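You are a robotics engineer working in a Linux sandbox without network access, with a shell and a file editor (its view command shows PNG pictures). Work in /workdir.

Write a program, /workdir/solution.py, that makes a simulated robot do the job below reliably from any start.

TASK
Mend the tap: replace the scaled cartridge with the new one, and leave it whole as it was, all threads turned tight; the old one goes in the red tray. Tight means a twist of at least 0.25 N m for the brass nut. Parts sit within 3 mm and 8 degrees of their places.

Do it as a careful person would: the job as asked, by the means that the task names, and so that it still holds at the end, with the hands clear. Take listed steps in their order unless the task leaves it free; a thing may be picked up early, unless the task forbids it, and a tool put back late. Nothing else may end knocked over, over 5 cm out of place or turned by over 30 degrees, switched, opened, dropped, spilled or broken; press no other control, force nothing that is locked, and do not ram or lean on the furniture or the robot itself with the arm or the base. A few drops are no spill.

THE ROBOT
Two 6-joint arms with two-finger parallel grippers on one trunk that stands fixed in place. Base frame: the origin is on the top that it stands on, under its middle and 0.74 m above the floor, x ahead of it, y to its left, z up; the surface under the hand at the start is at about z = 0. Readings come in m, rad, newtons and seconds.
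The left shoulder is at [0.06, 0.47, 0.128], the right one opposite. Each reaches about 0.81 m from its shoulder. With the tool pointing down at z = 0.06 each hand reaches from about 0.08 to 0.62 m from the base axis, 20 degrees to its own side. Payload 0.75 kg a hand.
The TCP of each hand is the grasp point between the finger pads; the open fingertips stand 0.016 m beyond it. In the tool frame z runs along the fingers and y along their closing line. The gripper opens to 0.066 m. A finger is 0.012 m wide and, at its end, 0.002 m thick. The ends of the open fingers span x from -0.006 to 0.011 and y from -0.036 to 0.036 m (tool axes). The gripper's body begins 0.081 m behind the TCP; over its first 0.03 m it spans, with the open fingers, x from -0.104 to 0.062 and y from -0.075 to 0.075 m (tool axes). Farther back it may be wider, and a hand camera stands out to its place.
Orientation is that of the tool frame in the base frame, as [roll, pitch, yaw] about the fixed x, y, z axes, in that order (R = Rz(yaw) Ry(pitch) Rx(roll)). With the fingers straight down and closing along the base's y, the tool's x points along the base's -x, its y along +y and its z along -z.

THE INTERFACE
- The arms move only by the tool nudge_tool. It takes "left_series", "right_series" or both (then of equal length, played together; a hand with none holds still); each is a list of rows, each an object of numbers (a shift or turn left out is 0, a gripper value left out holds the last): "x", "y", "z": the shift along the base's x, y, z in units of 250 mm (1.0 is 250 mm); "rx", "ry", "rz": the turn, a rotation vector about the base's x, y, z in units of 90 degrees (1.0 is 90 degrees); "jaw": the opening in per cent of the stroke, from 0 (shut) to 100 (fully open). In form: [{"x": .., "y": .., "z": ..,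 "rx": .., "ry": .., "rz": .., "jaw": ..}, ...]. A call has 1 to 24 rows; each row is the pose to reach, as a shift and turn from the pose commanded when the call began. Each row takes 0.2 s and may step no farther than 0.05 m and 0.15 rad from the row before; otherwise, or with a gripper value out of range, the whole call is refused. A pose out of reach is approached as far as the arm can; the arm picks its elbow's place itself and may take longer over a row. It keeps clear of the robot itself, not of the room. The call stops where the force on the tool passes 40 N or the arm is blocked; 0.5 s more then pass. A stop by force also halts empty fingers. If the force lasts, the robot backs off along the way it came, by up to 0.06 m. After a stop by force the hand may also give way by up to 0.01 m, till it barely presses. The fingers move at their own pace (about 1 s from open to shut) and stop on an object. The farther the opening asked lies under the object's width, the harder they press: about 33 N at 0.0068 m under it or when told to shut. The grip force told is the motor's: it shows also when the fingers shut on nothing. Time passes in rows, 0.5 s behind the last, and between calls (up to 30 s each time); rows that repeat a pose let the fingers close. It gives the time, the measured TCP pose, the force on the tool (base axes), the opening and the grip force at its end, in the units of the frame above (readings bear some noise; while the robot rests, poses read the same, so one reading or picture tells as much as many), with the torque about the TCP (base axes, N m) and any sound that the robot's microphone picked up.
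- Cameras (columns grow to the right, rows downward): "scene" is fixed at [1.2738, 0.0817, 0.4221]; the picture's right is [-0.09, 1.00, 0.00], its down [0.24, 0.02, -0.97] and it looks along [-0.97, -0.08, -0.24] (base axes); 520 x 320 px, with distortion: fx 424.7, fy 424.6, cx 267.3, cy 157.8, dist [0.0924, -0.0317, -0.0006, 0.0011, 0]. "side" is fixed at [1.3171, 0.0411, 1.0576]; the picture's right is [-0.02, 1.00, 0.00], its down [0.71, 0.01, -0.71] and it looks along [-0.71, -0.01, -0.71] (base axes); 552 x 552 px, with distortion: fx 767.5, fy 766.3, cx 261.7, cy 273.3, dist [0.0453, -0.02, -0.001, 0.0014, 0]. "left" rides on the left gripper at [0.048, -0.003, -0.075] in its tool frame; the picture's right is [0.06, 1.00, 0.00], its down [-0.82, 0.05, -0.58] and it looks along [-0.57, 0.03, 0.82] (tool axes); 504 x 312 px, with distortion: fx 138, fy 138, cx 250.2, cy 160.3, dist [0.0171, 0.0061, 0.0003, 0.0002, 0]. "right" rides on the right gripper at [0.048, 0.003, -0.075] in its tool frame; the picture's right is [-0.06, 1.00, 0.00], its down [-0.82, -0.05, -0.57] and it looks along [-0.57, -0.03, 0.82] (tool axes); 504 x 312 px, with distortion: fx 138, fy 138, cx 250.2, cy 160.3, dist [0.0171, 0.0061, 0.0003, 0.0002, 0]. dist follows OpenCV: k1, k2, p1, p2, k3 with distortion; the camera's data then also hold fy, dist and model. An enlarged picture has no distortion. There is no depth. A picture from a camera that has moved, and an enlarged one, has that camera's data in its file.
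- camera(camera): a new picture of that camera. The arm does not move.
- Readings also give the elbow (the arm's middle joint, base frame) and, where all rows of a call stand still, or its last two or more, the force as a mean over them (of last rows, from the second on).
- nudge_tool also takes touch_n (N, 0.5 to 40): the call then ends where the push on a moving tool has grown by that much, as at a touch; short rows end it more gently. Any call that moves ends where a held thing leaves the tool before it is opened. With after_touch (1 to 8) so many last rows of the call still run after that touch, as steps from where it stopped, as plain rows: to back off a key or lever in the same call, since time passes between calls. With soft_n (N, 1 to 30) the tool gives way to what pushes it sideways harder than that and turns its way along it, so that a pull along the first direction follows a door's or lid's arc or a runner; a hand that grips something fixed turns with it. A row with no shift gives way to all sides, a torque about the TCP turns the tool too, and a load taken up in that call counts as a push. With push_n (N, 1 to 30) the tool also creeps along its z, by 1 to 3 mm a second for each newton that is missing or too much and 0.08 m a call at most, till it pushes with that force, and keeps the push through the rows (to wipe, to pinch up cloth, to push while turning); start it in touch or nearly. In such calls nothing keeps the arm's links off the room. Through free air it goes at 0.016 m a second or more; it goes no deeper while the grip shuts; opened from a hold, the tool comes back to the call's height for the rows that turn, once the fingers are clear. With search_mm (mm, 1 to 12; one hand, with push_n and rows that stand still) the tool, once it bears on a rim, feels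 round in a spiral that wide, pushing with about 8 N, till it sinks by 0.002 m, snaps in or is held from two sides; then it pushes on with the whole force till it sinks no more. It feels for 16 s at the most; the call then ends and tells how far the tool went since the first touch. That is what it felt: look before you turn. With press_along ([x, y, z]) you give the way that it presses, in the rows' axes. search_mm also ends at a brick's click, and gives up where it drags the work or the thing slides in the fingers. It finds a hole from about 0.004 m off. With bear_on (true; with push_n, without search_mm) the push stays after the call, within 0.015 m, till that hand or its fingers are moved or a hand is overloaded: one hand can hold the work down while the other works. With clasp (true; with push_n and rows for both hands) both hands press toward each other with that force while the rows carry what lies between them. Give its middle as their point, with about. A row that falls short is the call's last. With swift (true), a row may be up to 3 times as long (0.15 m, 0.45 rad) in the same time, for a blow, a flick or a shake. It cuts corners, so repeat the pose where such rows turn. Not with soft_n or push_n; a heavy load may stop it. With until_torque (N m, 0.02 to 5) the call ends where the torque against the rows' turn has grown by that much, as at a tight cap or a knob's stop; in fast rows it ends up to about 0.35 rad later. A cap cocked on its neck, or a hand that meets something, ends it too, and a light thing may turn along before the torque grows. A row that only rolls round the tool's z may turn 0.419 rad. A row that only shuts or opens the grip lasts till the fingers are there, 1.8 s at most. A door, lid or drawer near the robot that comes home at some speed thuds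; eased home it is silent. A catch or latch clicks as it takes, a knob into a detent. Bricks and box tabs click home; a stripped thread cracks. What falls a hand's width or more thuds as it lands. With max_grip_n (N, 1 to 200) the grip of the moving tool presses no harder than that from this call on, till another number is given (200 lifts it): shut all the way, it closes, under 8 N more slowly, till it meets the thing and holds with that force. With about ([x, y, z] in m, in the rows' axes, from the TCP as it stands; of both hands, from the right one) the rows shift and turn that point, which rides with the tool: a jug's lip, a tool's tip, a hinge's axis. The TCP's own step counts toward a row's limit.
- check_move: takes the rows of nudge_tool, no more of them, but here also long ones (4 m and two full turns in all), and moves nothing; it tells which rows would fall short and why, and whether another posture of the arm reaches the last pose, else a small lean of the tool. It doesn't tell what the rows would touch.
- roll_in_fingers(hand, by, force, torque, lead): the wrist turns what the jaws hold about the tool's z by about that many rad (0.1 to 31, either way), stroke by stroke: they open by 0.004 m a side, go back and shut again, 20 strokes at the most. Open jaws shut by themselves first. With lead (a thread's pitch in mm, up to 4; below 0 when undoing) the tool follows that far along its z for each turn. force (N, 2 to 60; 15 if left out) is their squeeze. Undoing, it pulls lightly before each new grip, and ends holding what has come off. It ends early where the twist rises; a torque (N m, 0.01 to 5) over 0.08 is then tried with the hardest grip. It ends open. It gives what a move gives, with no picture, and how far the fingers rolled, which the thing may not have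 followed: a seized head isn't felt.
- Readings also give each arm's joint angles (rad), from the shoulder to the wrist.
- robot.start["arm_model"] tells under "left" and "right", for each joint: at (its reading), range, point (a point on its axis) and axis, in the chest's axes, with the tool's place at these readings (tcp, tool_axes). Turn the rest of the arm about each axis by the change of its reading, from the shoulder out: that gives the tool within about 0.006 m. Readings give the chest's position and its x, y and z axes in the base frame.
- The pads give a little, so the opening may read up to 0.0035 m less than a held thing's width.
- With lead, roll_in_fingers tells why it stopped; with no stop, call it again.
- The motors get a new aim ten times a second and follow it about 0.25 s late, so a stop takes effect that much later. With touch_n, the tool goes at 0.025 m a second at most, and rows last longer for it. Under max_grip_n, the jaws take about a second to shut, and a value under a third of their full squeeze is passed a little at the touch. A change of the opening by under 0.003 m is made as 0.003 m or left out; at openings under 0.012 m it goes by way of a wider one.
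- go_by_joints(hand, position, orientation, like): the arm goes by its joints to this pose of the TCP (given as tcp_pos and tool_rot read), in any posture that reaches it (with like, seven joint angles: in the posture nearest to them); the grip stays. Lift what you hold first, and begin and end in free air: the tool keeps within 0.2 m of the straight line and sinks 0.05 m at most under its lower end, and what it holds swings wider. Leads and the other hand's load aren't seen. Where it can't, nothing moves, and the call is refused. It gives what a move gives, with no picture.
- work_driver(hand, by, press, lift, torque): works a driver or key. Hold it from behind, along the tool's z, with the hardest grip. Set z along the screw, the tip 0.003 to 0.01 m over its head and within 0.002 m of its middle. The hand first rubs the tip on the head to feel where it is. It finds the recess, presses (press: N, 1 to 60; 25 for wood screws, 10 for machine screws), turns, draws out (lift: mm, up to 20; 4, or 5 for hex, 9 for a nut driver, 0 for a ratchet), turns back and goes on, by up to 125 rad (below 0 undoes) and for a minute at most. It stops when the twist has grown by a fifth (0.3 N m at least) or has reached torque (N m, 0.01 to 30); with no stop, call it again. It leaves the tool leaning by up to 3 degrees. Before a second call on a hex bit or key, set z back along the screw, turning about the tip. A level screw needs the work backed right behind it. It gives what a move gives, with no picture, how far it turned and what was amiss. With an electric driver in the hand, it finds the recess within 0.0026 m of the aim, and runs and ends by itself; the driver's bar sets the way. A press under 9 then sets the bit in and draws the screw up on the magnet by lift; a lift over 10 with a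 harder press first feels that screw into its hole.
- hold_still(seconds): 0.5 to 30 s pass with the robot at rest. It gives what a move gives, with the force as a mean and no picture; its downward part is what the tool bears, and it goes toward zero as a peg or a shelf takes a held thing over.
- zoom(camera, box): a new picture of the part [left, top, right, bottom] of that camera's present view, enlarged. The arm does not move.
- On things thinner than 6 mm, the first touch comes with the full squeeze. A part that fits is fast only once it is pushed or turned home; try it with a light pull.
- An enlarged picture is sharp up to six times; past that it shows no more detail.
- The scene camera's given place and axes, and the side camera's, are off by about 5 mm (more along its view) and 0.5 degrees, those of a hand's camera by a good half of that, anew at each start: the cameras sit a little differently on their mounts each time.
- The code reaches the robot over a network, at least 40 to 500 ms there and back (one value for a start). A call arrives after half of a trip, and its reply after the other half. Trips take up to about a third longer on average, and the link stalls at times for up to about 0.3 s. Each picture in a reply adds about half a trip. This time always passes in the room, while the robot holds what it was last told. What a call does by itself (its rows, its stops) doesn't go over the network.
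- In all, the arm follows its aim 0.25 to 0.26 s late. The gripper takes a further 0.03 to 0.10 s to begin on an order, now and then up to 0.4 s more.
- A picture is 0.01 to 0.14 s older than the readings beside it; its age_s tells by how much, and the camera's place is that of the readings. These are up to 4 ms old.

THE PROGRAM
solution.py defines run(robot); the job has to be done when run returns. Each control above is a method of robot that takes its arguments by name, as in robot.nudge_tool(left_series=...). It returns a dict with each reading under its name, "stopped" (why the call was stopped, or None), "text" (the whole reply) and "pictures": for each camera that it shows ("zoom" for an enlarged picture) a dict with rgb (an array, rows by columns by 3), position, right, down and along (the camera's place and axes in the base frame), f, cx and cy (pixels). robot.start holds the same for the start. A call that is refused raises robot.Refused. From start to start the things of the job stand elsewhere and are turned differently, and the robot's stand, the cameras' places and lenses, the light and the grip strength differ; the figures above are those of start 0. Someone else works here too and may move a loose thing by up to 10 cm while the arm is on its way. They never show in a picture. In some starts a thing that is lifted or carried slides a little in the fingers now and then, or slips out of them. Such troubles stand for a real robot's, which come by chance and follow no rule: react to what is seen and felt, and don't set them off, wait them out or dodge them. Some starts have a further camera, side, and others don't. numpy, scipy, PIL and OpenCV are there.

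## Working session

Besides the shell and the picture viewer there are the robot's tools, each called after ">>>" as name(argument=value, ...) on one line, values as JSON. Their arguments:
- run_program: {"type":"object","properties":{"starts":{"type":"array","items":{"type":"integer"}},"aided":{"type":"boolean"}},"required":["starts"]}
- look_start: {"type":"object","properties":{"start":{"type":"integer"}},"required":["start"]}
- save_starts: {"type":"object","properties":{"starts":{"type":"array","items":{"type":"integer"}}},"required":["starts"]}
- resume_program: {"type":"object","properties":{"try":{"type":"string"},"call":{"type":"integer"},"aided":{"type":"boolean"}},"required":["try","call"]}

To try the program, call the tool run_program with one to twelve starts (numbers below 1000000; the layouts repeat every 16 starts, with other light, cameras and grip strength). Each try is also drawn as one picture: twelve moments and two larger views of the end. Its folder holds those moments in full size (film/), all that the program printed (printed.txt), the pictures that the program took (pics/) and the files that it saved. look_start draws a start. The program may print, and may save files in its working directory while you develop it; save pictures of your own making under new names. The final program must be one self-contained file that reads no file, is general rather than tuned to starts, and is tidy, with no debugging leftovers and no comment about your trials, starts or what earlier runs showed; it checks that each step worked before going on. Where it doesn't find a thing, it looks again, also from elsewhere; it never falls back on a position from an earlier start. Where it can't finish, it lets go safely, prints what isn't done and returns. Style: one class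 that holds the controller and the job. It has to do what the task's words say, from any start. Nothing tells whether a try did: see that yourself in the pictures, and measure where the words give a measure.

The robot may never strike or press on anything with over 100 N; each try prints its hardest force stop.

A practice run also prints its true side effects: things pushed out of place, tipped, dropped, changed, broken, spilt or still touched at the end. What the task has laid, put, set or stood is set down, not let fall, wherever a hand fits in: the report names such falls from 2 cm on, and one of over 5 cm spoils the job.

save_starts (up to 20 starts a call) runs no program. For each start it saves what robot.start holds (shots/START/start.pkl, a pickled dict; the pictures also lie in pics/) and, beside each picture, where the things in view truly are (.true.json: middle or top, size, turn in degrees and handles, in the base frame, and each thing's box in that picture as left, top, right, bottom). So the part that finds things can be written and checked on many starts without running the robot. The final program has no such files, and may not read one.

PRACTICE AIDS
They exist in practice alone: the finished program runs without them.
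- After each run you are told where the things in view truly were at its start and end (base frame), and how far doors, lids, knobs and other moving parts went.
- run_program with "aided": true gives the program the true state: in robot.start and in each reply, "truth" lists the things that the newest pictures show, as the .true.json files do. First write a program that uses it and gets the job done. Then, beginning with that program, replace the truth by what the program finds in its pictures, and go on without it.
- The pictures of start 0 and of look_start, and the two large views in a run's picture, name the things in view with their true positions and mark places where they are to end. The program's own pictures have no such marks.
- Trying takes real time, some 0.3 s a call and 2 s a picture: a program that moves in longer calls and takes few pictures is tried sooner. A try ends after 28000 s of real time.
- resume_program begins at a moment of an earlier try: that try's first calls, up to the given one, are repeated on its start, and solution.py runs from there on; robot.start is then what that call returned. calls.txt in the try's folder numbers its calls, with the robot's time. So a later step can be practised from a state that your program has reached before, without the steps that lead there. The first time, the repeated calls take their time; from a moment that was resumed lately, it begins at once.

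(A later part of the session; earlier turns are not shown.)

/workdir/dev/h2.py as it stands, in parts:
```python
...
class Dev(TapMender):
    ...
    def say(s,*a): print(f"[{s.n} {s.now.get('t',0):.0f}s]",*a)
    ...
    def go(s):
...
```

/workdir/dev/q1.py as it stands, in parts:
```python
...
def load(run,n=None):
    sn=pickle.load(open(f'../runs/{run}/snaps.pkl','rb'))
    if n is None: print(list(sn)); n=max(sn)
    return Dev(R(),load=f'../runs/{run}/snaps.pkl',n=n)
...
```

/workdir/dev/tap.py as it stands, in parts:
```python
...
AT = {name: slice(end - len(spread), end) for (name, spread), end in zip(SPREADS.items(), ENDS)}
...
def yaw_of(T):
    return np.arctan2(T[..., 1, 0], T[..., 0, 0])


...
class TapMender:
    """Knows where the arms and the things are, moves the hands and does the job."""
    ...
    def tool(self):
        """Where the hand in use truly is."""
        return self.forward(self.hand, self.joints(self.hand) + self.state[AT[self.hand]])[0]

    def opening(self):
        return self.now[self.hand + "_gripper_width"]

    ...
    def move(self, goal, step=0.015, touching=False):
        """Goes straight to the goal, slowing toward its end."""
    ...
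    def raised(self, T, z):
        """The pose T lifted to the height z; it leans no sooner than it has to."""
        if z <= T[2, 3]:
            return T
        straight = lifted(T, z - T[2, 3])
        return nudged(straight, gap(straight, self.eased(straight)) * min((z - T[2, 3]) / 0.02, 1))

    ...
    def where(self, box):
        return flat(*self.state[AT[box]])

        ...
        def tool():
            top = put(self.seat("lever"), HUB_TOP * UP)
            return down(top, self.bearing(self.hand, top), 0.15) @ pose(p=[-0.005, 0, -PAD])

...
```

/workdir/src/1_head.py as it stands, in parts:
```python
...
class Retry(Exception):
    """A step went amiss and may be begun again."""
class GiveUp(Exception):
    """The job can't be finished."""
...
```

```bash
cd /workdir/dev; cat > q6.py <<'E'
import pickle,sys,numpy as np
from h2 import *
d='../runs/'+sys.argv[1]; a,b=int(sys.argv[2]),int(sys.argv[3])
D={e['n']:e for e in pickle.load(open(d+'/data.pkl','rb'))}; L=pickle.load(open(d+'/log.pkl','rb'))
P0=None
for n,name,t,hand,T,w,F,M,tag in L:
    if not a<=n<=b: continue
    if P0 is None: P0=D[max(k for k in D if k<=n)]['state'][AT['plate']].copy()
    s=''
    if n in D:
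        st=D[n]['state']; s='plate '+str((st[AT['plate']]-P0)*[1e3,1e3,57.3])+' cam '+D[n]['pic']['camera']
    print(n,name[:6],'%.0f'%t,(T[:3,3]-[P0[0],P0[1],0])*1e3,'hd %.0f'%np.degrees(yaw_of(T)),'w %.1f'%(w*1e3),F,M[2],s)
E
python3 q6.py 042_start202 120 168;  python3 q6.py 042_start214 86 136
```

```text
122 nudge_ 230 [ -0.8  -0.7 129.1] hd -136 w 66.0 [-1.7, -1.6, -1.1] 0.01 
124 nudge_ 232 [  0.1  -0.5 132.5] hd 63 w 66.0 [2.4, 2.2, 0.6] 0.02 
126 nudge_ 234 [ -0.9   0.2 113.2] hd 60 w 66.0 [1.3, 1.0, 1.0] 0.05 
127 nudge_ 236 [ -0.5  -0.4 112.3] hd 61 w 66.0 [4.1, 2.2, 1.6] -0.04 
128 nudge_ 238 [ -0.7  -0.5 112. ] hd 61 w 48.4 [5.0, 4.2, 3.0] 0.02 
129 nudge_ 241 [ -0.4  -0.3 113.3] hd 27 w 48.4 [-1.8, -1.0, -0.4] -0.07 
130 nudge_ 243 [ -0.4  -0.3 113.3] hd 27 w 48.4 [0.5, 0.5, 0.5] -0.03 
131 nudge_ 244 [ -0.4  -0.3 113.3] hd 27 w 66.0 [0.5, 1.5, -1.3] -0.02 
132 nudge_ 248 [ -0.2  -0.5 115.5] hd 63 w 66.0 [1.4, 1.3, 1.0] 0.0 
134 nudge_ 249 [  0.5  -0.7 114.3] hd 61 w 66.0 [1.2, 0.4, 0.4] -0.02 
135 nudge_ 251 [ -0.1  -0.9 111.6] hd 61 w 66.0 [5.1, 4.2, 2.1] 0.02 
136 nudge_ 252 [ -0.9  -0.8 115.7] hd 60 w 66.0 [1.6, 0.3, 0.6] 0.0 
137 nudge_ 254 [ -1.   -0.3 115.7] hd 60 w 48.8 [-2.6, -3.2, -0.7] 0.04 
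138 nudge_ 258 [ -1.   -0.3 116.9] hd 26 w 48.8 [-1.6, -3.2, -0.4] 0.0 
139 nudge_ 259 [ -1.   -0.3 116.9] hd 26 w 48.8 [-2.3, -2.9, -10.4] -0.05 
140 nudge_ 260 [ -1.2  -0.4 117. ] hd 26 w 66.0 [1.3, 1.4, 0.3] 0.03 
141 nudge_ 264 [ -1.3  -0.2 117.7] hd 63 w 66.0 [1.9, 1.5, -0.3] 0.01 
143 nudge_ 265 [ -0.3   0.4 112.6] hd 61 w 66.0 [0.4, 0.2, 0.2] 0.0 
144 nudge_ 267 [ -0.7   0.  112.6] hd 61 w 66.0 [3.4, 4.4, 1.0] 0.03 
145 nudge_ 268 [ -1.7  -1.2 113. ] hd 61 w 48.6 [-4.1, -3.7, -0.4] -0.03 
146 nudge_ 272 [ -2.   -0.9 114.1] hd 27 w 48.6 [-1.7, -2.4, 1.1] -0.06 
147 nudge_ 274 [ -2.   -0.9 114.1] hd 27 w 48.6 [1.2, 1.1, 1.6] -0.06 
148 nudge_ 275 [ -1.6  -0.7 112.7] hd 27 w 65.6 [3.8, 4.3, 1.6] 0.0 
149 nudge_ 278 [ -1.2   0.1 118.3] hd 63 w 65.6 [1.2, 1.3, -0.3] -0.01 
151 nudge_ 280 [ -1.4  -0.6 113.6] hd 60 w 65.6 [0.1, 0.5, 0.6] 0.06 
152 nudge_ 282 [ -1.1  -0.8 113.7] hd 60 w 48.8 [0.7, 1.0, -0.4] -0.04 
153 nudge_ 285 [ -1.1  -0.3 114.1] hd 27 w 48.8 [0.5, -0.3, -0.2] 0.0 
154 nudge_ 287 [ -0.7   0.1 121.1] hd 27 w 48.8 [-5.1, -4.7, -2.8] 0.0 
155 nudge_ 288 [ -1.5  -0.7 114.3] hd 27 w 48.8 [4.6, 4.8, 3.4] 0.04 
156 nudge_ 290 [ -1.5  -0.7 114.4] hd 27 w 48.8 [3.6, 4.2, 2.5] 0.02 
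157 nudge_ 291 [ -1.3  -0.6 112.9] hd 27 w 66.0 [4.1, 3.7, 1.1] 0.0 
158 nudge_ 296 [ -0.9  -1.5 140.6] hd -50 w 66.0 [5.8, 4.7, 2.6] 0.03 
159 nudge_ 301 [ -5.4  -4.9 146.5] hd -135 w 66.0 [1.1, 0.9, -0.6] -0.01 
161 nudge_ 303 [ -4.5  -3.1 134.9] hd -135 w 66.0 [-3.0, -3.3, -2.2] 0.0 
163 nudge_ 304 [ -4.4  -3.  135.4] hd -135 w 66.0 [-2.5, -3.0, -2.0] 0.0 
164 nudge_ 305 [ -1.8  -1.4 118.1] hd -135 w 66.0 [-1.5, -1.5, -1.3] -0.02 
165 nudge_ 307 [ -1.6  -0.7 118.2] hd -135 w 49.1 [1.9, 1.4, 1.6] 0.04 
166 nudge_ 309 [ -1.4  -1.3 160.4] hd -135 w 49.1 [-3.8, -2.9, -1.5] -0.01 
168 nudge_ 314 [ -37.2 -138.   175.4] hd -135 w 49.1 [3.8, 2.4, -0.1] 0.02 
87 nudge_ 158 [ -0.1  -0.7 129.4] hd -118 w 65.6 [-0.2, -0.7, -1.9] -0.02 
89 nudge_ 161 [ -0.1  -0.1 130.2] hd 81 w 65.6 [0.9, 1.3, 0.5] -0.02 
91 nudge_ 163 [ -0.1  -0.3 113.3] hd 78 w 65.6 [-0.1, -0.4, -0.3] 0.0 
92 nudge_ 165 [ -0.1  -0.3 113.4] hd 78 w 48.4 [1.3, 1.8, 0.2] 0.0 
93 nudge_ 168 [ -0.   -0.4 114.8] hd 45 w 48.4 [-0.1, -2.2, 0.0] -0.03 
94 nudge_ 170 [ -0.   -0.3 114.8] hd 45 w 48.4 [1.8, 1.6, 0.7] 0.01 
95 nudge_ 171 [ -0.   -0.3 114.9] hd 45 w 65.6 [0.0, 0.1, 0.8] 0.0 
96 nudge_ 175 [ -0.2   0.1 115.3] hd 81 w 65.6 [-0.9, 0.3, -0.5] -0.01 
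98 nudge_ 177 [ -0.9  -0.4 113.6] hd 78 w 65.6 [-0.7, -0.7, -1.1] 0.0 
99 nudge_ 178 [ -0.5  -0.3 114. ] hd 79 w 65.6 [1.6, 2.0, 0.2] 0.0 
100 nudge_ 180 [ -0.1  -0.2 113.5] hd 79 w 49.2 [0.7, 1.8, 0.6] 0.0 
101 nudge_ 184 [ -0.3  -0.1 114.9] hd 45 w 48.8 [1.3, -0.1, -1.2] -0.06 
102 nudge_ 185 [ -0.3  -0.1 114.9] hd 45 w 48.8 [0.5, -1.3, 0.1] 0.05 
103 nudge_ 186 [ -0.3  -0.1 114.9] hd 45 w 66.0 [0.4, 0.9, 0.3] 0.0 
104 nudge_ 190 [ -0.5   0.3 115.3] hd 82 w 66.0 [0.8, 0.7, -0.7] -0.01 
106 nudge_ 192 [ -0.7  -0.7 114.4] hd 79 w 66.0 [-1.2, -2.0, -1.3] -0.03 
107 nudge_ 193 [ -0.1   1.4 114. ] hd 78 w 66.0 [-0.3, 0.6, -0.5] 0.0 
108 nudge_ 195 [  0.4   1.1 113. ] hd 79 w 66.0 [1.6, 2.5, 1.0] -0.02 
109 nudge_ 196 [  0.2   1.  112.9] hd 79 w 48.0 [0.4, 2.6, -1.0] -0.04 
110 nudge_ 200 [  0.9   0.6 114.4] hd 45 w 48.0 [2.1, 2.0, 0.4] -0.08 
111 nudge_ 202 [  0.8   0.6 114.4] hd 45 w 48.0 [0.0, 0.1, -5.5] -0.02 
112 nudge_ 203 [  1.2   0.4 114.5] hd 45 w 66.0 [0.6, 0.4, -0.6] -0.02 
113 nudge_ 207 [  1.    0.7 114.8] hd 81 w 66.0 [0.6, 0.4, -0.4] -0.02 
115 nudge_ 208 [ -0.9  -0.9 112.6] hd 78 w 66.0 [-0.5, -0.4, -1.6] -0.02 
116 nudge_ 210 [  0.5   0.3 115. ] hd 78 w 66.0 [2.1, 1.0, -0.2] 0.01 
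117 nudge_ 211 [ -0.3  -0.5 114.4] hd 79 w 66.0 [-1.4, -1.8, -1.4] 0.01 
118 nudge_ 213 [ -0.1  -0.4 114.8] hd 79 w 48.8 [-0.1, 0.5, 0.1] 0.02 
119 nudge_ 217 [ -0.1  -0.  115.3] hd 45 w 48.8 [-0.6, -0.8, 0.2] -0.02 
120 nudge_ 218 [ -0.6  -0.5 124.8] hd 45 w 48.8 [0.9, 1.1, -1.3] -0.04 
121 nudge_ 220 [  0.1  -0.  116. ] hd 45 w 48.8 [0.6, 0.3, -0.7] -0.01 
122 nudge_ 222 [ -0.2  -0.4 115.4] hd 45 w 48.8 [0.6, 0.9, -1.8] 0.03 
123 nudge_ 223 [ -0.2  -0.3 115.5] hd 45 w 66.0 [-0.2, -0.1, -0.8] 0.03 
124 nudge_ 228 [ -0.5  -0.1 143.9] hd -30 w 66.0 [0.7, -1.2, -2.3] -0.03 
125 nudge_ 233 [ -0.3   0.3 152. ] hd -120 w 66.0 [-0.9, -2.0, 0.5] 0.0 
127 nudge_ 235 [  0.1   1.1 134.3] hd -120 w 66.0 [0.0, 1.0, -0.1] -0.02 
129 nudge_ 236 [  0.4   0.8 134.2] hd -120 w 66.0 [0.9, 1.4, 0.5] -0.01 
130 nudge_ 237 [  0.3   1.3 117.1] hd -120 w 66.0 [0.3, 1.0, 0.4] 0.0 
131 nudge_ 239 [ -0.4  -0.1 115.4] hd -120 w 66.0 [-0.9, 0.1, -0.2] -0.04 
132 nudge_ 240 [ -0.6  -0.6 115.5] hd -120 w 48.4 [1.0, 2.0, 0.5] -0.02 
133 nudge_ 243 [ -1.   -1.4 159.3] hd -120 w 48.4 [0.5, 1.0, -3.3] -0.02 
135 nudge_ 248 [ 32.7 128.5 177.4] hd -93 w 48.4 [-1.5, -6.0, -2.5] -0.01 
136 nudge_ 253 [ 32.9 141.1  37.8] hd -90 w 48.4 [0.2, -1.5, 0.5] 0.0 
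```

```bash
cd /workdir; cat > dev/watch.py <<'E'
from h2 import *
class Watch(Dev):
    SAVE=False
    def steps(s): return super().steps()[:1]
    def call(s,name,**a):
        r=super().call(name,**a)
        if name=='nudge_tool':
            t={x['name']:x for x in s.robot.camera(camera='scene')['truth']}
            b=t['tap body']; T=s.tool()
            import inspect
            who='/'.join(f.function for f in inspect.stack()[2:7] if f.function not in('follow','nudge','attempt','mend','go'))
            s.say('W',who[:40],b['centre'],b['yaw'],b.get('tilt'),'tool',(T[:3,3]-s.where('plate')[:3,3])*1e3,s.now[s.hand+'_contact_force'],'w',s.opening())
        return r
E
cat > solution.py <<'E'
import sys; sys.path.insert(0,'/workdir/dev')
from watch import *
def run(robot): Watch(robot,load='/workdir/runs/042_start214/snaps.pkl',n=82).go()
E
python3 -c "
import pickle; print(sorted(pickle.load(open('runs/042_start214/snaps.pkl','rb')))); print(sorted(pickle.load(open('runs/042_start202/snaps.pkl','rb'))))"; sed -n 78,86p runs/042_start214/calls.txt | cut -c1-100
```

```text
[0, 12, 30, 56, 82, 147, 174, 192, 223, 343, 380, 429, 466, 503, 513]
[0, 13, 44, 62, 91, 117, 180, 208, 244, 282, 335, 378, 412, 425]
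78 147.7 s nudge_tool
79 147.8 s camera
80 148.1 s zoom
81 148.5 s camera
82 148.7 s camera
83 153.0 s nudge_tool
84 156.2 s nudge_tool
85 156.3 s camera
86 156.6 s zoom
```

>>> resume_program(try="042_start214", call=82, aided=true)

```text
start 214: the program ran to its end; ended at 265 s after 106 calls; force stops 0; side effects: none; picture: runs/043_start214/film.png
truly, at the start (base frame, m): new cartridge middle [0.426, 0.054, 0.039], turned 103.0 degrees; cover dome middle [0.262, -0.099, 0.104], turned 45.0 degrees; tap lever middle [0.287, -0.073, 0.14], turned 45.0 degrees; red tray top [0.12, -0.205, 0.012], turned 45.0 degrees; folded t-shirt middle [0.361, 0.675, 0.036], turned 46.0 degrees; tap body middle [0.281, -0.079, 0.054], turned 45.0 degrees; folded t-shirt middle [0.365, 0.667, 0.015], turned 44.0 degrees; red tray middle [0.12, -0.205, 0.018], turned 45.0 degrees; pile board middle [0.366, 0.666, 0.003], turned 45.0 degrees; blue work mat middle [0.276, -0.092, 0.004], turned 45.0 degrees; tap leaflet middle [0.21, 0.204, 0.133], turned 36.0 degrees
truly, at the end (base frame, m): new cartridge middle [0.426, 0.055, 0.039], turned 103.0 degrees; cover dome middle [0.177, -0.291, 0.024], turned 105.0 degrees; brass nut middle [0.296, 0.043, 0.018], turned -60.0 degrees; tap lever middle [0.25, -0.272, 0.026], turned -76.0 degrees; scaled cartridge middle [0.262, -0.099, 0.105], turned 45.0 degrees; red tray top [0.12, -0.205, 0.012], turned 45.0 degrees; tap body middle [0.281, -0.079, 0.054], turned 45.0 degrees; blue work mat middle [0.276, -0.092, 0.004], turned 45.0 degrees; tap leaflet middle [0.21, 0.204, 0.133], turned 36.0 degrees; green draining board middle [0.089, 0.004, -0.138], turned -45.0 degrees; red tray middle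 [0.12, -0.205, 0.018], turned 45.0 degrees; brown draining board middle [0.089, 0.004, -0.308], turned -45.0 degrees; folded t-shirt middle [0.361, 0.675, 0.036], turned 46.0 degrees
The tap is mended.
[143 265s] end; cpu 6 s
```

```bash
cd /workdir; cat > dev/watch.py <<'E'
from h2 import *
class Watch(Dev):
    SAVE=False
    def steps(s): return TapMender.steps(s)[s.step:5]
    def call(s,name,**a):
        r=super().call(name,**a)
        if name=='nudge_tool' and s.step==4 and not s.loose.get('nut') is not None:
            t={x['name']:x for x in s.robot.camera(camera='scene')['truth']}
            b=t['tap body']; T=s.tool(); v=(b['centre'],b['yaw'])
            import inspect
            who='/'.join(f.function for f in inspect.stack()[2:7] if f.function not in('follow','nudge','attempt','mend','go'))
            s.say('W','MOVED' if v!=getattr(s,'was',v) else '',who[:40],b['centre'],b['yaw'],b.get('tilt'),'tool',(T[:3,3]-s.where('plate')[:3,3])*1e3,s.now[s.hand+'_contact_force'],'w',s.opening()); s.was=v
        return r
E
cat > solution.py <<'E'
import sys; sys.path.insert(0,'/workdir/dev')
from watch import *
def run(robot): Watch(robot).go()
E
```

```text
(no output)
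```

>>> run_program(starts=[202,204,206,213,214], aided=true)

```text
start 202: the program ran to its end; ended at 328 s after 226 calls; force stops 0; side effects: none; picture: runs/044_start202/film.png
truly, at the start (base frame, m): new cartridge middle [0.331, 0.025, 0.039], turned -37.0 degrees; cover dome middle [0.453, -0.092, 0.104], turned 135.0 degrees; tap lever middle [0.427, -0.066, 0.14], turned 135.0 degrees; red tray top [0.559, -0.233, 0.012], turned 135.0 degrees; tap leaflet middle [0.206, -0.248, 0.133], turned 131.0 degrees; tap body middle [0.433, -0.072, 0.054], turned 135.0 degrees; blue work mat middle [0.445, -0.078, 0.004], turned 135.0 degrees; red tray middle [0.559, -0.233, 0.018], turned 135.0 degrees
truly, at the end (base frame, m): new cartridge middle [0.228, 0.012, 0.039], turned -103.0 degrees; cover dome middle [0.286, 0.057, 0.024], turned 135.0 degrees; brass nut middle [0.41, -0.241, 0.01], turned -1.0 degrees; tap lever middle [0.299, -0.091, 0.026], turned -105.0 degrees; scaled cartridge middle [0.451, -0.095, 0.105], turned 134.0 degrees; red tray top [0.559, -0.233, 0.012], turned 135.0 degrees; red tray middle [0.559, -0.233, 0.018], turned 135.0 degrees; tap body middle [0.432, -0.075, 0.054], turned 134.0 degrees; blue work mat middle [0.446, -0.078, 0.004], turned 135.0 degrees; tap leaflet middle [0.206, -0.248, 0.133], turned 131.0 degrees; brown draining board middle [0.349, -0.265, -0.308], turned 45.0 degrees; washing tub middle [0.342, -0.645, 0.043], turned 135.0 degrees; yellow t-shirt middle [0.348, -0.652, 0.036], its own corners (two of the hem, then the upper outer ends) [[0.398, -0.581, 0.006], [0.357, -0.649, 0.005], [0.244, -0.616, 0.005], [0.441, -0.664, 0.005]], the middle of its top edge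 [0.265, -0.696, 0.006], 20% lying open
The tap is mended.
[182 328s] end; cpu 36 s

start 204: the program ran to its end; ended at 317 s after 218 calls; force stops 0; side effects: none; picture: runs/044_start204/film.png
truly, at the start (base frame, m): new cartridge middle [0.331, 0.147, 0.039], turned 65.0 degrees; cover dome middle [0.453, -0.092, 0.104], turned 135.0 degrees; tap lever middle [0.427, -0.066, 0.14], turned 135.0 degrees; red tray top [0.559, -0.233, 0.012], turned 135.0 degrees; tap leaflet middle [0.196, -0.211, 0.133], turned 140.0 degrees; tap body middle [0.433, -0.072, 0.054], turned 135.0 degrees; blue work mat middle [0.445, -0.078, 0.004], turned 135.0 degrees; red tray middle [0.559, -0.233, 0.018], turned 135.0 degrees
truly, at the end (base frame, m): new cartridge middle [0.229, 0.026, 0.039], turned 76.0 degrees; cover dome middle [0.315, -0.056, 0.024], turned 135.0 degrees; brass nut middle [0.488, -0.332, 0.01], turned -30.0 degrees; tap lever middle [0.292, 0.108, 0.026], turned 74.0 degrees; scaled cartridge middle [0.452, -0.092, 0.105], turned 135.0 degrees; red tray top [0.559, -0.233, 0.012], turned 135.0 degrees; red tray middle [0.559, -0.233, 0.018], turned 135.0 degrees; green draining board middle [0.349, -0.265, -0.138], turned 45.0 degrees; tap body middle [0.433, -0.072, 0.054], turned 135.0 degrees; blue work mat middle [0.445, -0.078, 0.004], turned 135.0 degrees; tap leaflet middle [0.196, -0.211, 0.133], turned 140.0 degrees; washing tub middle [0.342, -0.645, 0.043], turned 135.0 degrees; yellow t-shirt middle [0.348, -0.652, 0.036], its own corners (two of the hem, then the upper outer ends) [[0.398, -0.581, 0.006], [0.357, -0.649, 0.005], [0.244, -0.616, 0.005], [0.441, -0.664, 0.005]], the middle of its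 top edge [0.265, -0.696, 0.006], 20% lying open; brown draining board middle [0.349, -0.265, -0.308], turned 45.0 degrees
The tap is mended.
[176 316s] end; cpu 37 s

start 206: the program ran to its end; ended at 257 s after 196 calls; force stops 0; side effects: none; picture: runs/044_start206/film.png
truly, at the start (base frame, m): new cartridge middle [0.314, 0.018, 0.039], turned -59.0 degrees; cover dome middle [0.453, -0.092, 0.104], turned 135.0 degrees; tap lever middle [0.427, -0.066, 0.14], turned 135.0 degrees; red tray top [0.559, -0.233, 0.012], turned 135.0 degrees; tap leaflet middle [0.189, -0.236, 0.133], turned 127.0 degrees; tap body middle [0.433, -0.072, 0.054], turned 135.0 degrees; blue work mat middle [0.445, -0.078, 0.004], turned 135.0 degrees; red tray middle [0.559, -0.233, 0.018], turned 135.0 degrees
truly, at the end (base frame, m): new cartridge middle [0.314, 0.018, 0.039], turned -59.0 degrees; cover dome middle [0.316, -0.057, 0.024], turned 135.0 degrees; brass nut middle [0.348, -0.177, 0.01], turned 0.0 degrees; tap lever middle [0.247, 0.049, 0.026], turned 75.0 degrees; scaled cartridge middle [0.452, -0.094, 0.105], turned 133.0 degrees; red tray top [0.559, -0.233, 0.012], turned 135.0 degrees; tap body middle [0.433, -0.074, 0.054], turned 133.0 degrees; blue work mat middle [0.446, -0.078, 0.004], turned 135.0 degrees; tap leaflet middle [0.189, -0.236, 0.133], turned 127.0 degrees; green draining board middle [0.349, -0.265, -0.138], turned 45.0 degrees; red tray middle [0.559, -0.233, 0.018], turned 135.0 degrees; brown draining board middle [0.349, -0.265, -0.308], turned 45.0 degrees; face disc middle [0.523, -0.003, -0.31], turned 45.0 degrees
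The tap is mended.
[147 256s] end; cpu 31 s

start 213: the program ran to its end; ended at 273 s after 191 calls; force stops 0; side effects: none; picture: runs/044_start213/film.png
truly, at the start (base frame, m): new cartridge middle [0.356, 0.052, 0.039], turned 97.0 degrees; cover dome middle [0.262, -0.099, 0.104], turned 45.0 degrees; tap lever middle [0.287, -0.073, 0.14], turned 45.0 degrees; red tray top [0.12, -0.205, 0.012], turned 45.0 degrees; folded t-shirt middle [0.361, 0.675, 0.036], turned 46.0 degrees; folded t-shirt middle [0.365, 0.667, 0.015], turned 44.0 degrees; pile board middle [0.366, 0.666, 0.003], turned 45.0 degrees; tap body middle [0.281, -0.079, 0.054], turned 45.0 degrees; blue work mat middle [0.276, -0.092, 0.004], turned 45.0 degrees; red tray middle [0.12, -0.205, 0.018], turned 45.0 degrees; tap leaflet middle [0.226, 0.195, 0.133], turned 49.0 degrees
truly, at the end (base frame, m): new cartridge middle [0.356, 0.053, 0.039], turned 97.0 degrees; cover dome middle [0.236, -0.234, 0.024], turned 15.0 degrees; brass nut middle [0.409, -0.042, 0.018], turned -122.0 degrees; tap lever middle [0.215, -0.305, 0.026], turned -14.0 degrees; scaled cartridge middle [0.262, -0.099, 0.105], turned 45.0 degrees; red tray top [0.12, -0.205, 0.012], turned 45.0 degrees; tap body middle [0.282, -0.079, 0.054], turned 45.0 degrees; blue work mat middle [0.276, -0.092, 0.004], turned 45.0 degrees; tap leaflet middle [0.226, 0.195, 0.133], turned 49.0 degrees; red tray middle [0.12, -0.205, 0.018], turned 45.0 degrees; green draining board middle [0.089, 0.004, -0.138], turned -45.0 degrees; face disc middle [0.351, -0.17, -0.31], turned -45.0 degrees; folded t-shirt middle [0.361, 0.675, 0.036], turned 46.0 degrees
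The tap is mended.
[148 273s] end; cpu 32 s

start 214: the program ran to its end; ended at 267 s after 182 calls; force stops 0; side effects: none; picture: runs/044_start214/film.png
truly, at the start (base frame, m): new cartridge middle [0.426, 0.054, 0.039], turned 103.0 degrees; cover dome middle [0.262, -0.099, 0.104], turned 45.0 degrees; tap lever middle [0.287, -0.073, 0.14], turned 45.0 degrees; red tray top [0.12, -0.205, 0.012], turned 45.0 degrees; folded t-shirt middle [0.361, 0.675, 0.036], turned 46.0 degrees; tap body middle [0.281, -0.079, 0.054], turned 45.0 degrees; folded t-shirt middle [0.365, 0.667, 0.015], turned 44.0 degrees; red tray middle [0.12, -0.205, 0.018], turned 45.0 degrees; pile board middle [0.366, 0.666, 0.003], turned 45.0 degrees; blue work mat middle [0.276, -0.092, 0.004], turned 45.0 degrees; tap leaflet middle [0.21, 0.204, 0.133], turned 36.0 degrees
truly, at the end (base frame, m): new cartridge middle [0.426, 0.055, 0.039], turned 103.0 degrees; cover dome middle [0.177, -0.291, 0.024], turned 107.0 degrees; brass nut middle [0.296, 0.043, 0.018], turned -61.0 degrees; tap lever middle [0.251, -0.272, 0.026], turned -76.0 degrees; scaled cartridge middle [0.262, -0.099, 0.105], turned 45.0 degrees; red tray top [0.12, -0.205, 0.012], turned 45.0 degrees; tap body middle [0.281, -0.079, 0.054], turned 45.0 degrees; blue work mat middle [0.276, -0.092, 0.004], turned 45.0 degrees; tap leaflet middle [0.21, 0.204, 0.133], turned 36.0 degrees; green draining board middle [0.089, 0.004, -0.138], turned -45.0 degrees; red tray middle [0.12, -0.205, 0.018], turned 45.0 degrees; brown draining board middle [0.089, 0.004, -0.308], turned -45.0 degrees; folded t-shirt middle [0.361, 0.675, 0.036], turned 46.0 degrees
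The tap is mended.
[141 266s] end; cpu 30 s
```

```bash
cd /workdir; for s in 202 204 206 213; do echo == $s; grep -B3 -A1 MOVED runs/044_start$s/full.txt | cut -c1-170; done
```

```text
== 202
[168 306s] W  move/settle/close_on/close_on [0.433, -0.072, 0.054] 135.0 0 tool [ -0.9  -0.6 116.4] [1.0, 0.0, -0.7] w 0.0658
[169 308s] W  set_jaw/close_on/close_on/take_off [0.433, -0.072, 0.054] 135.0 0 tool [ -0.9  -0.6 116.5] [1.0, 1.4, 0.5] w 0.0491
[169 308s] closed on nut r [  0.2   1.  116.5] tilt [-0.1 -8.4] hd -90 F [1.0, 1.4, 0.5] Mz 0.02 w 0.0491
[170 310s] W MOVED move/pull_to/draw_off/take_off [0.432, -0.075, 0.054] 134.0 0 tool [ -0.8  -1.1 157.3] [-4.7, -4.4, -1.5] w 0.0491
[171 310s] hold nut [0.85, 0.87] d [0.4 1.1] -2.8 tilt 2/2 err [-2.2 -4.1  1.1]
== 204
== 206
[133 235s] W  move/settle/close_on/close_on [0.433, -0.072, 0.054] 135.0 0 tool [ -0.1  -0.8 117.5] [2.2, 1.7, 0.5] w 0.066
[134 236s] W  set_jaw/close_on/close_on/take_off [0.433, -0.072, 0.054] 135.0 0 tool [ -0.4  -0.9 117.4] [1.9, 1.0, 1.4] w 0.0492
[134 236s] closed on nut r [ -0.4   1.  117.4] tilt [ 0.  -8.6] hd -90 F [1.9, 1.0, 1.4] Mz 0.02 w 0.0492
[135 239s] W MOVED move/pull_to/draw_off/take_off [0.433, -0.074, 0.054] 133.0 0 tool [  0.  -1. 159.] [-2.5, -1.4, -1.0] w 0.0492
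[136 239s] hold nut [0.85, 0.87] d [0.4 1.9] -3.2 tilt 3/2 err [-1.9 -3.1  0.2]
== 213
[94 172s] W  spin/spin/grip_nut/undo_nut/take_off [0.281, -0.079, 0.054] 45.0 0 tool [ -0.   -0.9 130.5] [-1.2, -2.3, -1.4] w 0.0655
[96 174s] W  move/settle/grip_nut/undo_nut [0.281, -0.079, 0.054] 45.0 0 tool [ -0.3  -0.1 113.9] [-0.4, -0.8, -1.4] w 0.0655
[97 176s] W  set_jaw/grip_nut/undo_nut/take_off [0.281, -0.079, 0.054] 45.0 0 tool [  0.2  -0.6 114.1] [-0.6, -1.8, -3.0] w 0.0486
[98 180s] W MOVED spin/spin/undo_nut/take_off [0.282, -0.079, 0.054] 45.0 0 tool [  0.2  -0.4 115.3] [-1.2, -2.7, 0.4] w 0.0486
[98 180s] spin 5.69 r [ -0.1  -0.4 115.3] tilt [ 0.  -0.1] hd -179 F [-1.2, -2.7, 0.4] Mz -0.02 w 0.0486
```

```bash
cd /workdir; cat > dev/watch.py <<'E'
from h2 import *
class Watch(Dev):
    SAVE=False
    def steps(s): return super().steps()[:1]
    def peek(s,tag):
        t={x['name']:x for x in s.robot.camera(camera='scene')['truth']}
        b=t['tap body']; n=t.get('brass nut',{}); T=s.tool()
        s.say('W',tag,b['centre'],b['yaw'],b.get('tilt'),'nut',n.get('centre'),n.get('tilt'),'tool',(T[:3,3]-s.where('plate')[:3,3])*1e3,np.degrees(T[:2,2]),s.now[s.hand+'_contact_force'],'w',s.opening())
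    def draw_off(s,name):
        start=s.tool(); s.peek('start')
        for h in np.arange(0.004,0.045,0.004):
            s.move(s.raised(start,start[2,3]+h),0.008,touching=True); s.peek('%.0f'%(h*1e3))
        raise GiveUp('x')
    def free_hand(s):
        if s.held: raise Retry('x')
E
cat > solution.py <<'E'
import sys; sys.path.insert(0,'/workdir/dev')
from watch import *
def run(robot): Watch(robot,load='/workdir/runs/042_start202/snaps.pkl',n=117).go()
E
sed -n 1,140p src/1_head.py
```

```text
"""Mend the tap: lever, dome and nut off, scaled cartridge to the tray, new one in, all back on."""
from collections import namedtuple
from contextlib import suppress
from functools import lru_cache

import cv2
import numpy as np
from scipy.ndimage import gaussian_filter1d
from scipy.spatial.transform import Rotation

UP = np.array([0.0, 0.0, 1.0])
TURN = 2 * np.pi
OLD, NEW = "old cartridge", "new cartridge"

# ---- The things of the job (m). The tap's frame is on its axis, with x along the spout. ----

# Length, width, foot, top, edge radius, step between the points at which an edge is measured.
BOXES = {"mat": (0.5, 0.22, 0.0, 0.008, 0.001, 0.008),
         "plate": (0.14, 0.11, 0.008, 0.024, 0.0015, 0.004),
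         "tray": (0.095, 0.1155, 0.008, 0.028, 0.0015, 0.005)}
MAT_TOP, TRAY_FLOOR, PLATE_TOP, NECK_TOP, STEM_TOP = 0.008, 0.012, 0.024, 0.1, 0.136
THREAD_LENGTH, THREAD_TURNS, HUB_TOP = 0.0045, 3, 0.025
# The leaflet's face leans back from its front edge, which its x runs along, onto a prop.
LEAFLET_WIDTH, LEAFLET_SLOPE, LEAFLET_PROP = 0.42, np.array([0, 0.152, 0.265]), np.array([0, -0.041, 0.265])

# A solid is a box with rounded upright edges: middle x and y, half x and y, radius, foot, top.
SOLIDS = {"plate": [(0, 0, 0.07, 0.055, 0, 0, PLATE_TOP)],
          "body": [(0, 0, 0, 0, 0.029, 0, 0.088), (0, 0, 0, 0, 0.0215, 0, NECK_TOP)],
          "spout": [(0.048, 0, 0.028, 0.016, 0, 0.043, 0.069), (0.1, 0, 0.026, 0.016, 0, 0.05, 0.078)],
          "tray": [(side * x, side * y, 0.0475 - x, 0.058 - y, 0, 0, 0.028)
                   for x, y in ((0.045, 0), (0, 0.0555)) for side in (-1, 1)],
          "lever": [(0, 0, 0, 0, 0.023, 0, HUB_TOP), (0.04, 0, 0.02, 0.01, 0, 0.018, 0.03),
                    (0.078, 0, 0.017, 0.01, 0, 0.024, 0.035)],
          "dome": [(0, 0, 0, 0, 0.028, 0, 0.032)],
          "nut": [(0, 0, 0, 0, 0.025, 0, 0.02)],
          OLD: [(0, 0, 0, 0, 0.0175, 0, 0.035), (0, 0, 0, 0, 0.012, 0.035, 0.042), (0, 0, 0.0045, 0.0045, 0, 0.042, 0.062)]}
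SOLIDS[NEW] = SOLIDS[OLD]

# A part's frame is at the middle of its foot.
#   middle, size: a ball that holds it.       period: the turn after which it looks the same.
#   seat: its height on the tap.              leeway: how much higher it may look when just set on.
#   entry: the height that it must clear there.
#   grips: the pads' middle, the width that the jaws then read, and the number of ways round; the first is for the tap.
#   steepest: how far the hand may lean at the tap.
#   attitudes: turns about x, then y, in which it can be let go, best first; from under 1 rad it tips upright.
Part = namedtuple("Part", "middle size period seat leeway entry grips steepest attitudes")
ROUND_ATTITUDES = [(0, 0), (0, 0.5), (0, 0.9), (0, TURN / 4), (0, TURN / 2)]
CARTRIDGE = Part(0.027 * UP, 0.035, TURN / 4, 0.074, 0.002, NECK_TOP, [(0.0535 * UP, 0.0077, 4), (0.021 * UP, 0.034, 24)],
                 0.45, [(0, 0), (0, TURN / 4)])
PARTS = {"lever": Part(np.array([0.015, 0, 0.016]), 0.075, TURN, 0.122, 0.006, STEM_TOP,
                       [(0.013 * UP, 0.0453, 24), (0.005 * UP, 0.0453, 24)]
                       + [((x, 0, z), 0.019, 2) for x, z in ((0.04, 0.023), (0.04, 0.017), (0.075, 0.028), (0.075, 0.021))],
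                       0.3, [(0, 0), (0, -0.5), (0.5, 0), (-0.5, 0), (0, -0.9), (0.8, 0), (-0.8, 0),
                             (TURN / 4, 0), (-TURN / 4, 0), (TURN / 4, -0.6), (-TURN / 4, -0.6), (0, 3.02)]),
         "dome": Part(0.016 * UP, 0.032, 0, 0.088, 0.003, STEM_TOP, [(0.016 * UP, 0.0552, 24)], 0.3, ROUND_ATTITUDES),
         "nut": Part(0.01 * UP, 0.028, 0, 0.092, 0.007, STEM_TOP, [(z * UP, 0.0487, 24) for z in (0.0115, 0.007)], 0.3, ROUND_ATTITUDES),
         OLD: CARTRIDGE._replace(steepest=0.3), NEW: CARTRIDGE}
# The lever also stays when tipped onto its handle.
TIPPED = np.array([[0.9, 0, 0.436, 0.002], [0, 1, 0, 0], [-0.436, 0, 0.9, 0.01], [0, 0, 0, 1]])
Grasp = namedtuple("Grasp", "tool width")  # the tool's pose in a part's frame; what the jaws then read
TIGHT = 0.4  # N m
# The likeness from which a thing counts as seen where it is expected, as found anywhere, and from which no better is sought.
FAIR, SURE, CERTAIN = 0.45, 0.55, {"lever": 0.74, "dome": 0.7, "nut": 0.8, OLD: 0.6, NEW: 0.62}

# ---- The robot ----

JAW, PAD, WRIST, UPPER_ARM, FOREARM = 0.066, 0.008, 0.2, 0.306, 0.3
ROLL_LIMIT = 2.85
# The corners of a finger as the hand's camera sees it; y counts from its pad.
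FINGER = np.array([[0.008, 0.001, 0.017], [0.008, 0.004, 0.017], [0.014, 0.02, -0.03], [0.018, 0.045, -0.06],
                   [-0.06, 0.07, -0.1], [-0.025, 0.001, -0.08], [-0.006, 0.001, 0.017]])
STIFFNESS = np.array([43, 265, 227, 10, 37, 10.0])
# How far the command leads each joint (rad) while it goes back and while it goes on.
SLACK = np.array([[-2.4, 0, -13, -2, -3, -4.5], [1.5, -3, 0.5, 2, 4, 4]]) / 1000
SLACK_PER_M = np.array([[0, -94, 0, 0, 0, 0], [0] * 6]) / 1000

# The state of the Kalman filter, as spreads at the start: joint offsets, errors of the cameras'
# mounts, places (x, y, yaw) of the boxes, and what is left over in a single picture.
SPREADS = {"left": [0.03, 0.02, 0.03, 0.06, 0.05, 0.02], "right": [0.03, 0.02, 0.03, 0.06, 0.05, 0.02],
           "left eye": [0.002] * 3 + [0.005] * 3, "right eye": [0.002] * 3 + [0.005] * 3,
           "scene": [0.005, 0.005, 0.01] + [0.008] * 3, "side": [0.005, 0.005, 0.01] + [0.008] * 3,
           "mat": [0.004, 0.004, 0.02], "plate": [0.004, 0.004, 0.02], "tray": [0.008, 0.008, 0.05],
           "jitter": [0.0004] * 3 + [0.001] * 3}
ENDS = np.cumsum([len(spread) for spread in SPREADS.values()])
AT = {name: slice(end - len(spread), end) for (name, spread), end in zip(SPREADS.items(), ENDS)}
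STATES = ENDS[-1]


class Retry(Exception):
    """A step went amiss and may be begun again."""


class GiveUp(Exception):
    """The job can't be finished."""


# ---- Geometry. Poses are 4 x 4 matrices; most helpers also take stacks of them. ----

def length(v):
    return np.linalg.norm(v, axis=-1)


def unit(v):
    return v / np.maximum(length(v), 1e-12)[..., None]


def dot(a, b):
    return (a * b).sum(-1)


def vector(*parts):
    return np.stack(np.broadcast_arrays(*parts), -1).astype(float)


def rot(v):
    v = np.asarray(v, float)
    if v.ndim == 1:
        return cv2.Rodrigues(v)[0]
    return Rotation.from_rotvec(v.reshape(-1, 3)).as_matrix().reshape(v.shape + (3,))


def pose(R=np.eye(3), p=(0, 0, 0)):
    T = np.zeros(np.broadcast_shapes(R.shape[:-2], np.shape(p)[:-1]) + (4, 4))
    T[..., :3, :3], T[..., :3, 3], T[..., 3, 3] = R, p, 1
    return T


def inv(T):
    R = np.swapaxes(T[..., :3, :3], -1, -2)
    return pose(R, -dot(R, T[..., None, :3, 3]))


def put(T, P):
    P = np.asarray(P, float)
    return P @ np.swapaxes(T[..., :3, :3], -1, -2) + (T[..., :3, 3] if P.ndim == 1 else T[..., None, :3, 3])


def flat(x, y, yaw, z=0.0):
    return pose(rot(vector(0, 0, yaw)), vector(x, y, z))
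```

>>> resume_program(try="042_start202", call=117, aided=true)

```text
start 202: the program ran to its end; ended at 340 s after 80 calls; force stops 0; side effects: none; picture: runs/045_start202/film.png
truly, at the start (base frame, m): new cartridge middle [0.331, 0.025, 0.039], turned -37.0 degrees; cover dome middle [0.453, -0.092, 0.104], turned 135.0 degrees; tap lever middle [0.427, -0.066, 0.14], turned 135.0 degrees; red tray top [0.559, -0.233, 0.012], turned 135.0 degrees; tap leaflet middle [0.206, -0.248, 0.133], turned 131.0 degrees; tap body middle [0.433, -0.072, 0.054], turned 135.0 degrees; blue work mat middle [0.445, -0.078, 0.004], turned 135.0 degrees; red tray middle [0.559, -0.233, 0.018], turned 135.0 degrees
truly, at the end (base frame, m): new cartridge middle [0.252, 0.042, 0.039], turned -44.0 degrees; cover dome middle [0.482, -0.339, 0.016], turned 105.0 degrees; brass nut middle [0.452, -0.092, 0.106], turned 1.0 degrees; tap lever middle [0.315, -0.091, 0.026], turned -75.0 degrees; scaled cartridge middle [0.452, -0.092, 0.105], turned 135.0 degrees; red tray top [0.559, -0.234, 0.012], turned 135.0 degrees; tap leaflet middle [0.206, -0.248, 0.133], turned 131.0 degrees; charcoal towel middle [0.089, -0.709, 0.408], its own corners [[0.239, -0.838, 0.268], [-0.034, -0.573, 0.265], [-0.056, -0.581, 0.271], [0.202, -0.849, 0.265]], 9% lying open; yellow t-shirt middle [0.348, -0.652, 0.036], its own corners (two of the hem, then the upper outer ends) [[0.398, -0.581, 0.006], [0.357, -0.649, 0.005], [0.244, -0.616, 0.005], [0.441, -0.664, 0.005]], the middle of its top edge [0.265, -0.696, 0.006], 20% lying open; tap body middle [0.433, -0.072, 0.054], turned 135.0 degrees; washing tub middle [0.342, -0.645, 0.043], turned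 135.0 degrees; red tray middle [0.559, -0.234, 0.018], turned 135.0 degrees
Stopped: x. Not done: take the nut off.
[185 340s] end; cpu 4 s
```

```bash
cd /workdir; grep ' W ' runs/045_start202/full.txt | cut -c1-200
```

```text
[172 315s] W start [0.433, -0.072, 0.054] 135.0 0 nut [0.452, -0.092, 0.106] 0 tool [ -1.6  -1.2 116.3] [5.9 5.8] [-0.6, -0.7, 0.9] w 0.0491
[173 316s] W 4 [0.433, -0.072, 0.054] 135.0 0 nut [0.451, -0.093, 0.109] 0 tool [ -2.3  -2.3 118.9] [5.6 5.6] [0.3, 0.2, -1.9] w 0.0491
[174 318s] W 8 [0.433, -0.072, 0.054] 135.0 0 nut [0.452, -0.093, 0.114] 0 tool [ -2.4  -1.9 123.6] [5.6 5.6] [0.8, 0.3, -3.3] w 0.0491
[175 320s] W 12 [0.433, -0.072, 0.054] 135.0 0 nut [0.452, -0.093, 0.118] 0 tool [ -2.1  -2.  127. ] [5.6 5.6] [-0.1, -0.5, -3.3] w 0.0491
[176 321s] W 16 [0.433, -0.072, 0.054] 135.0 0 nut [0.452, -0.092, 0.122] 0 tool [ -1.9  -1.5 131.6] [5.7 5.7] [0.8, 0.3, -3.0] w 0.0491
[177 323s] W 20 [0.433, -0.072, 0.054] 135.0 0 nut [0.451, -0.093, 0.125] 0 tool [ -2.3  -1.9 134.9] [5.7 5.6] [2.3, 0.9, -0.5] w 0.0491
[178 325s] W 24 [0.433, -0.072, 0.054] 135.0 0 nut [0.451, -0.093, 0.128] 0 tool [ -2.5  -2.3 137.7] [5.6 5.6] [-0.3, 1.2, -3.5] w 0.0491
[179 326s] W 28 [0.433, -0.072, 0.054] 135.0 0 nut [0.452, -0.092, 0.134] 0 tool [ -2.1  -1.6 143.9] [5.8 5.7] [0.1, -1.4, -2.7] w 0.0491
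[180 328s] W 32 [0.433, -0.072, 0.054] 135.0 0 nut [0.451, -0.092, 0.136] 0 tool [ -3.3  -0.9 145.8] [5.6 5.6] [-5.1, -4.9, -1.7] w 0.0491
[181 329s] W 36 [0.433, -0.072, 0.054] 135.0 0 nut [0.451, -0.092, 0.141] 0 tool [ -2.4  -1.  150.9] [5.6 5.7] [-0.8, -0.5, -3.4] w 0.0491
[182 331s] W 40 [0.433, -0.072, 0.054] 135.0 0 nut [0.451, -0.092, 0.146] 0 tool [ -2.4  -1.2 155.9] [5.7 5.8] [-1.3, -0.4, -2.3] w 0.0491
[183 332s] W 44 [0.433, -0.072, 0.054] 135.0 0 nut [0.452, -0.092, 0.148] 0 tool [ -2.2  -1.4 157.4] [5.7 5.7] [-4.3, -3.4, -1.4] w 0.0491
```

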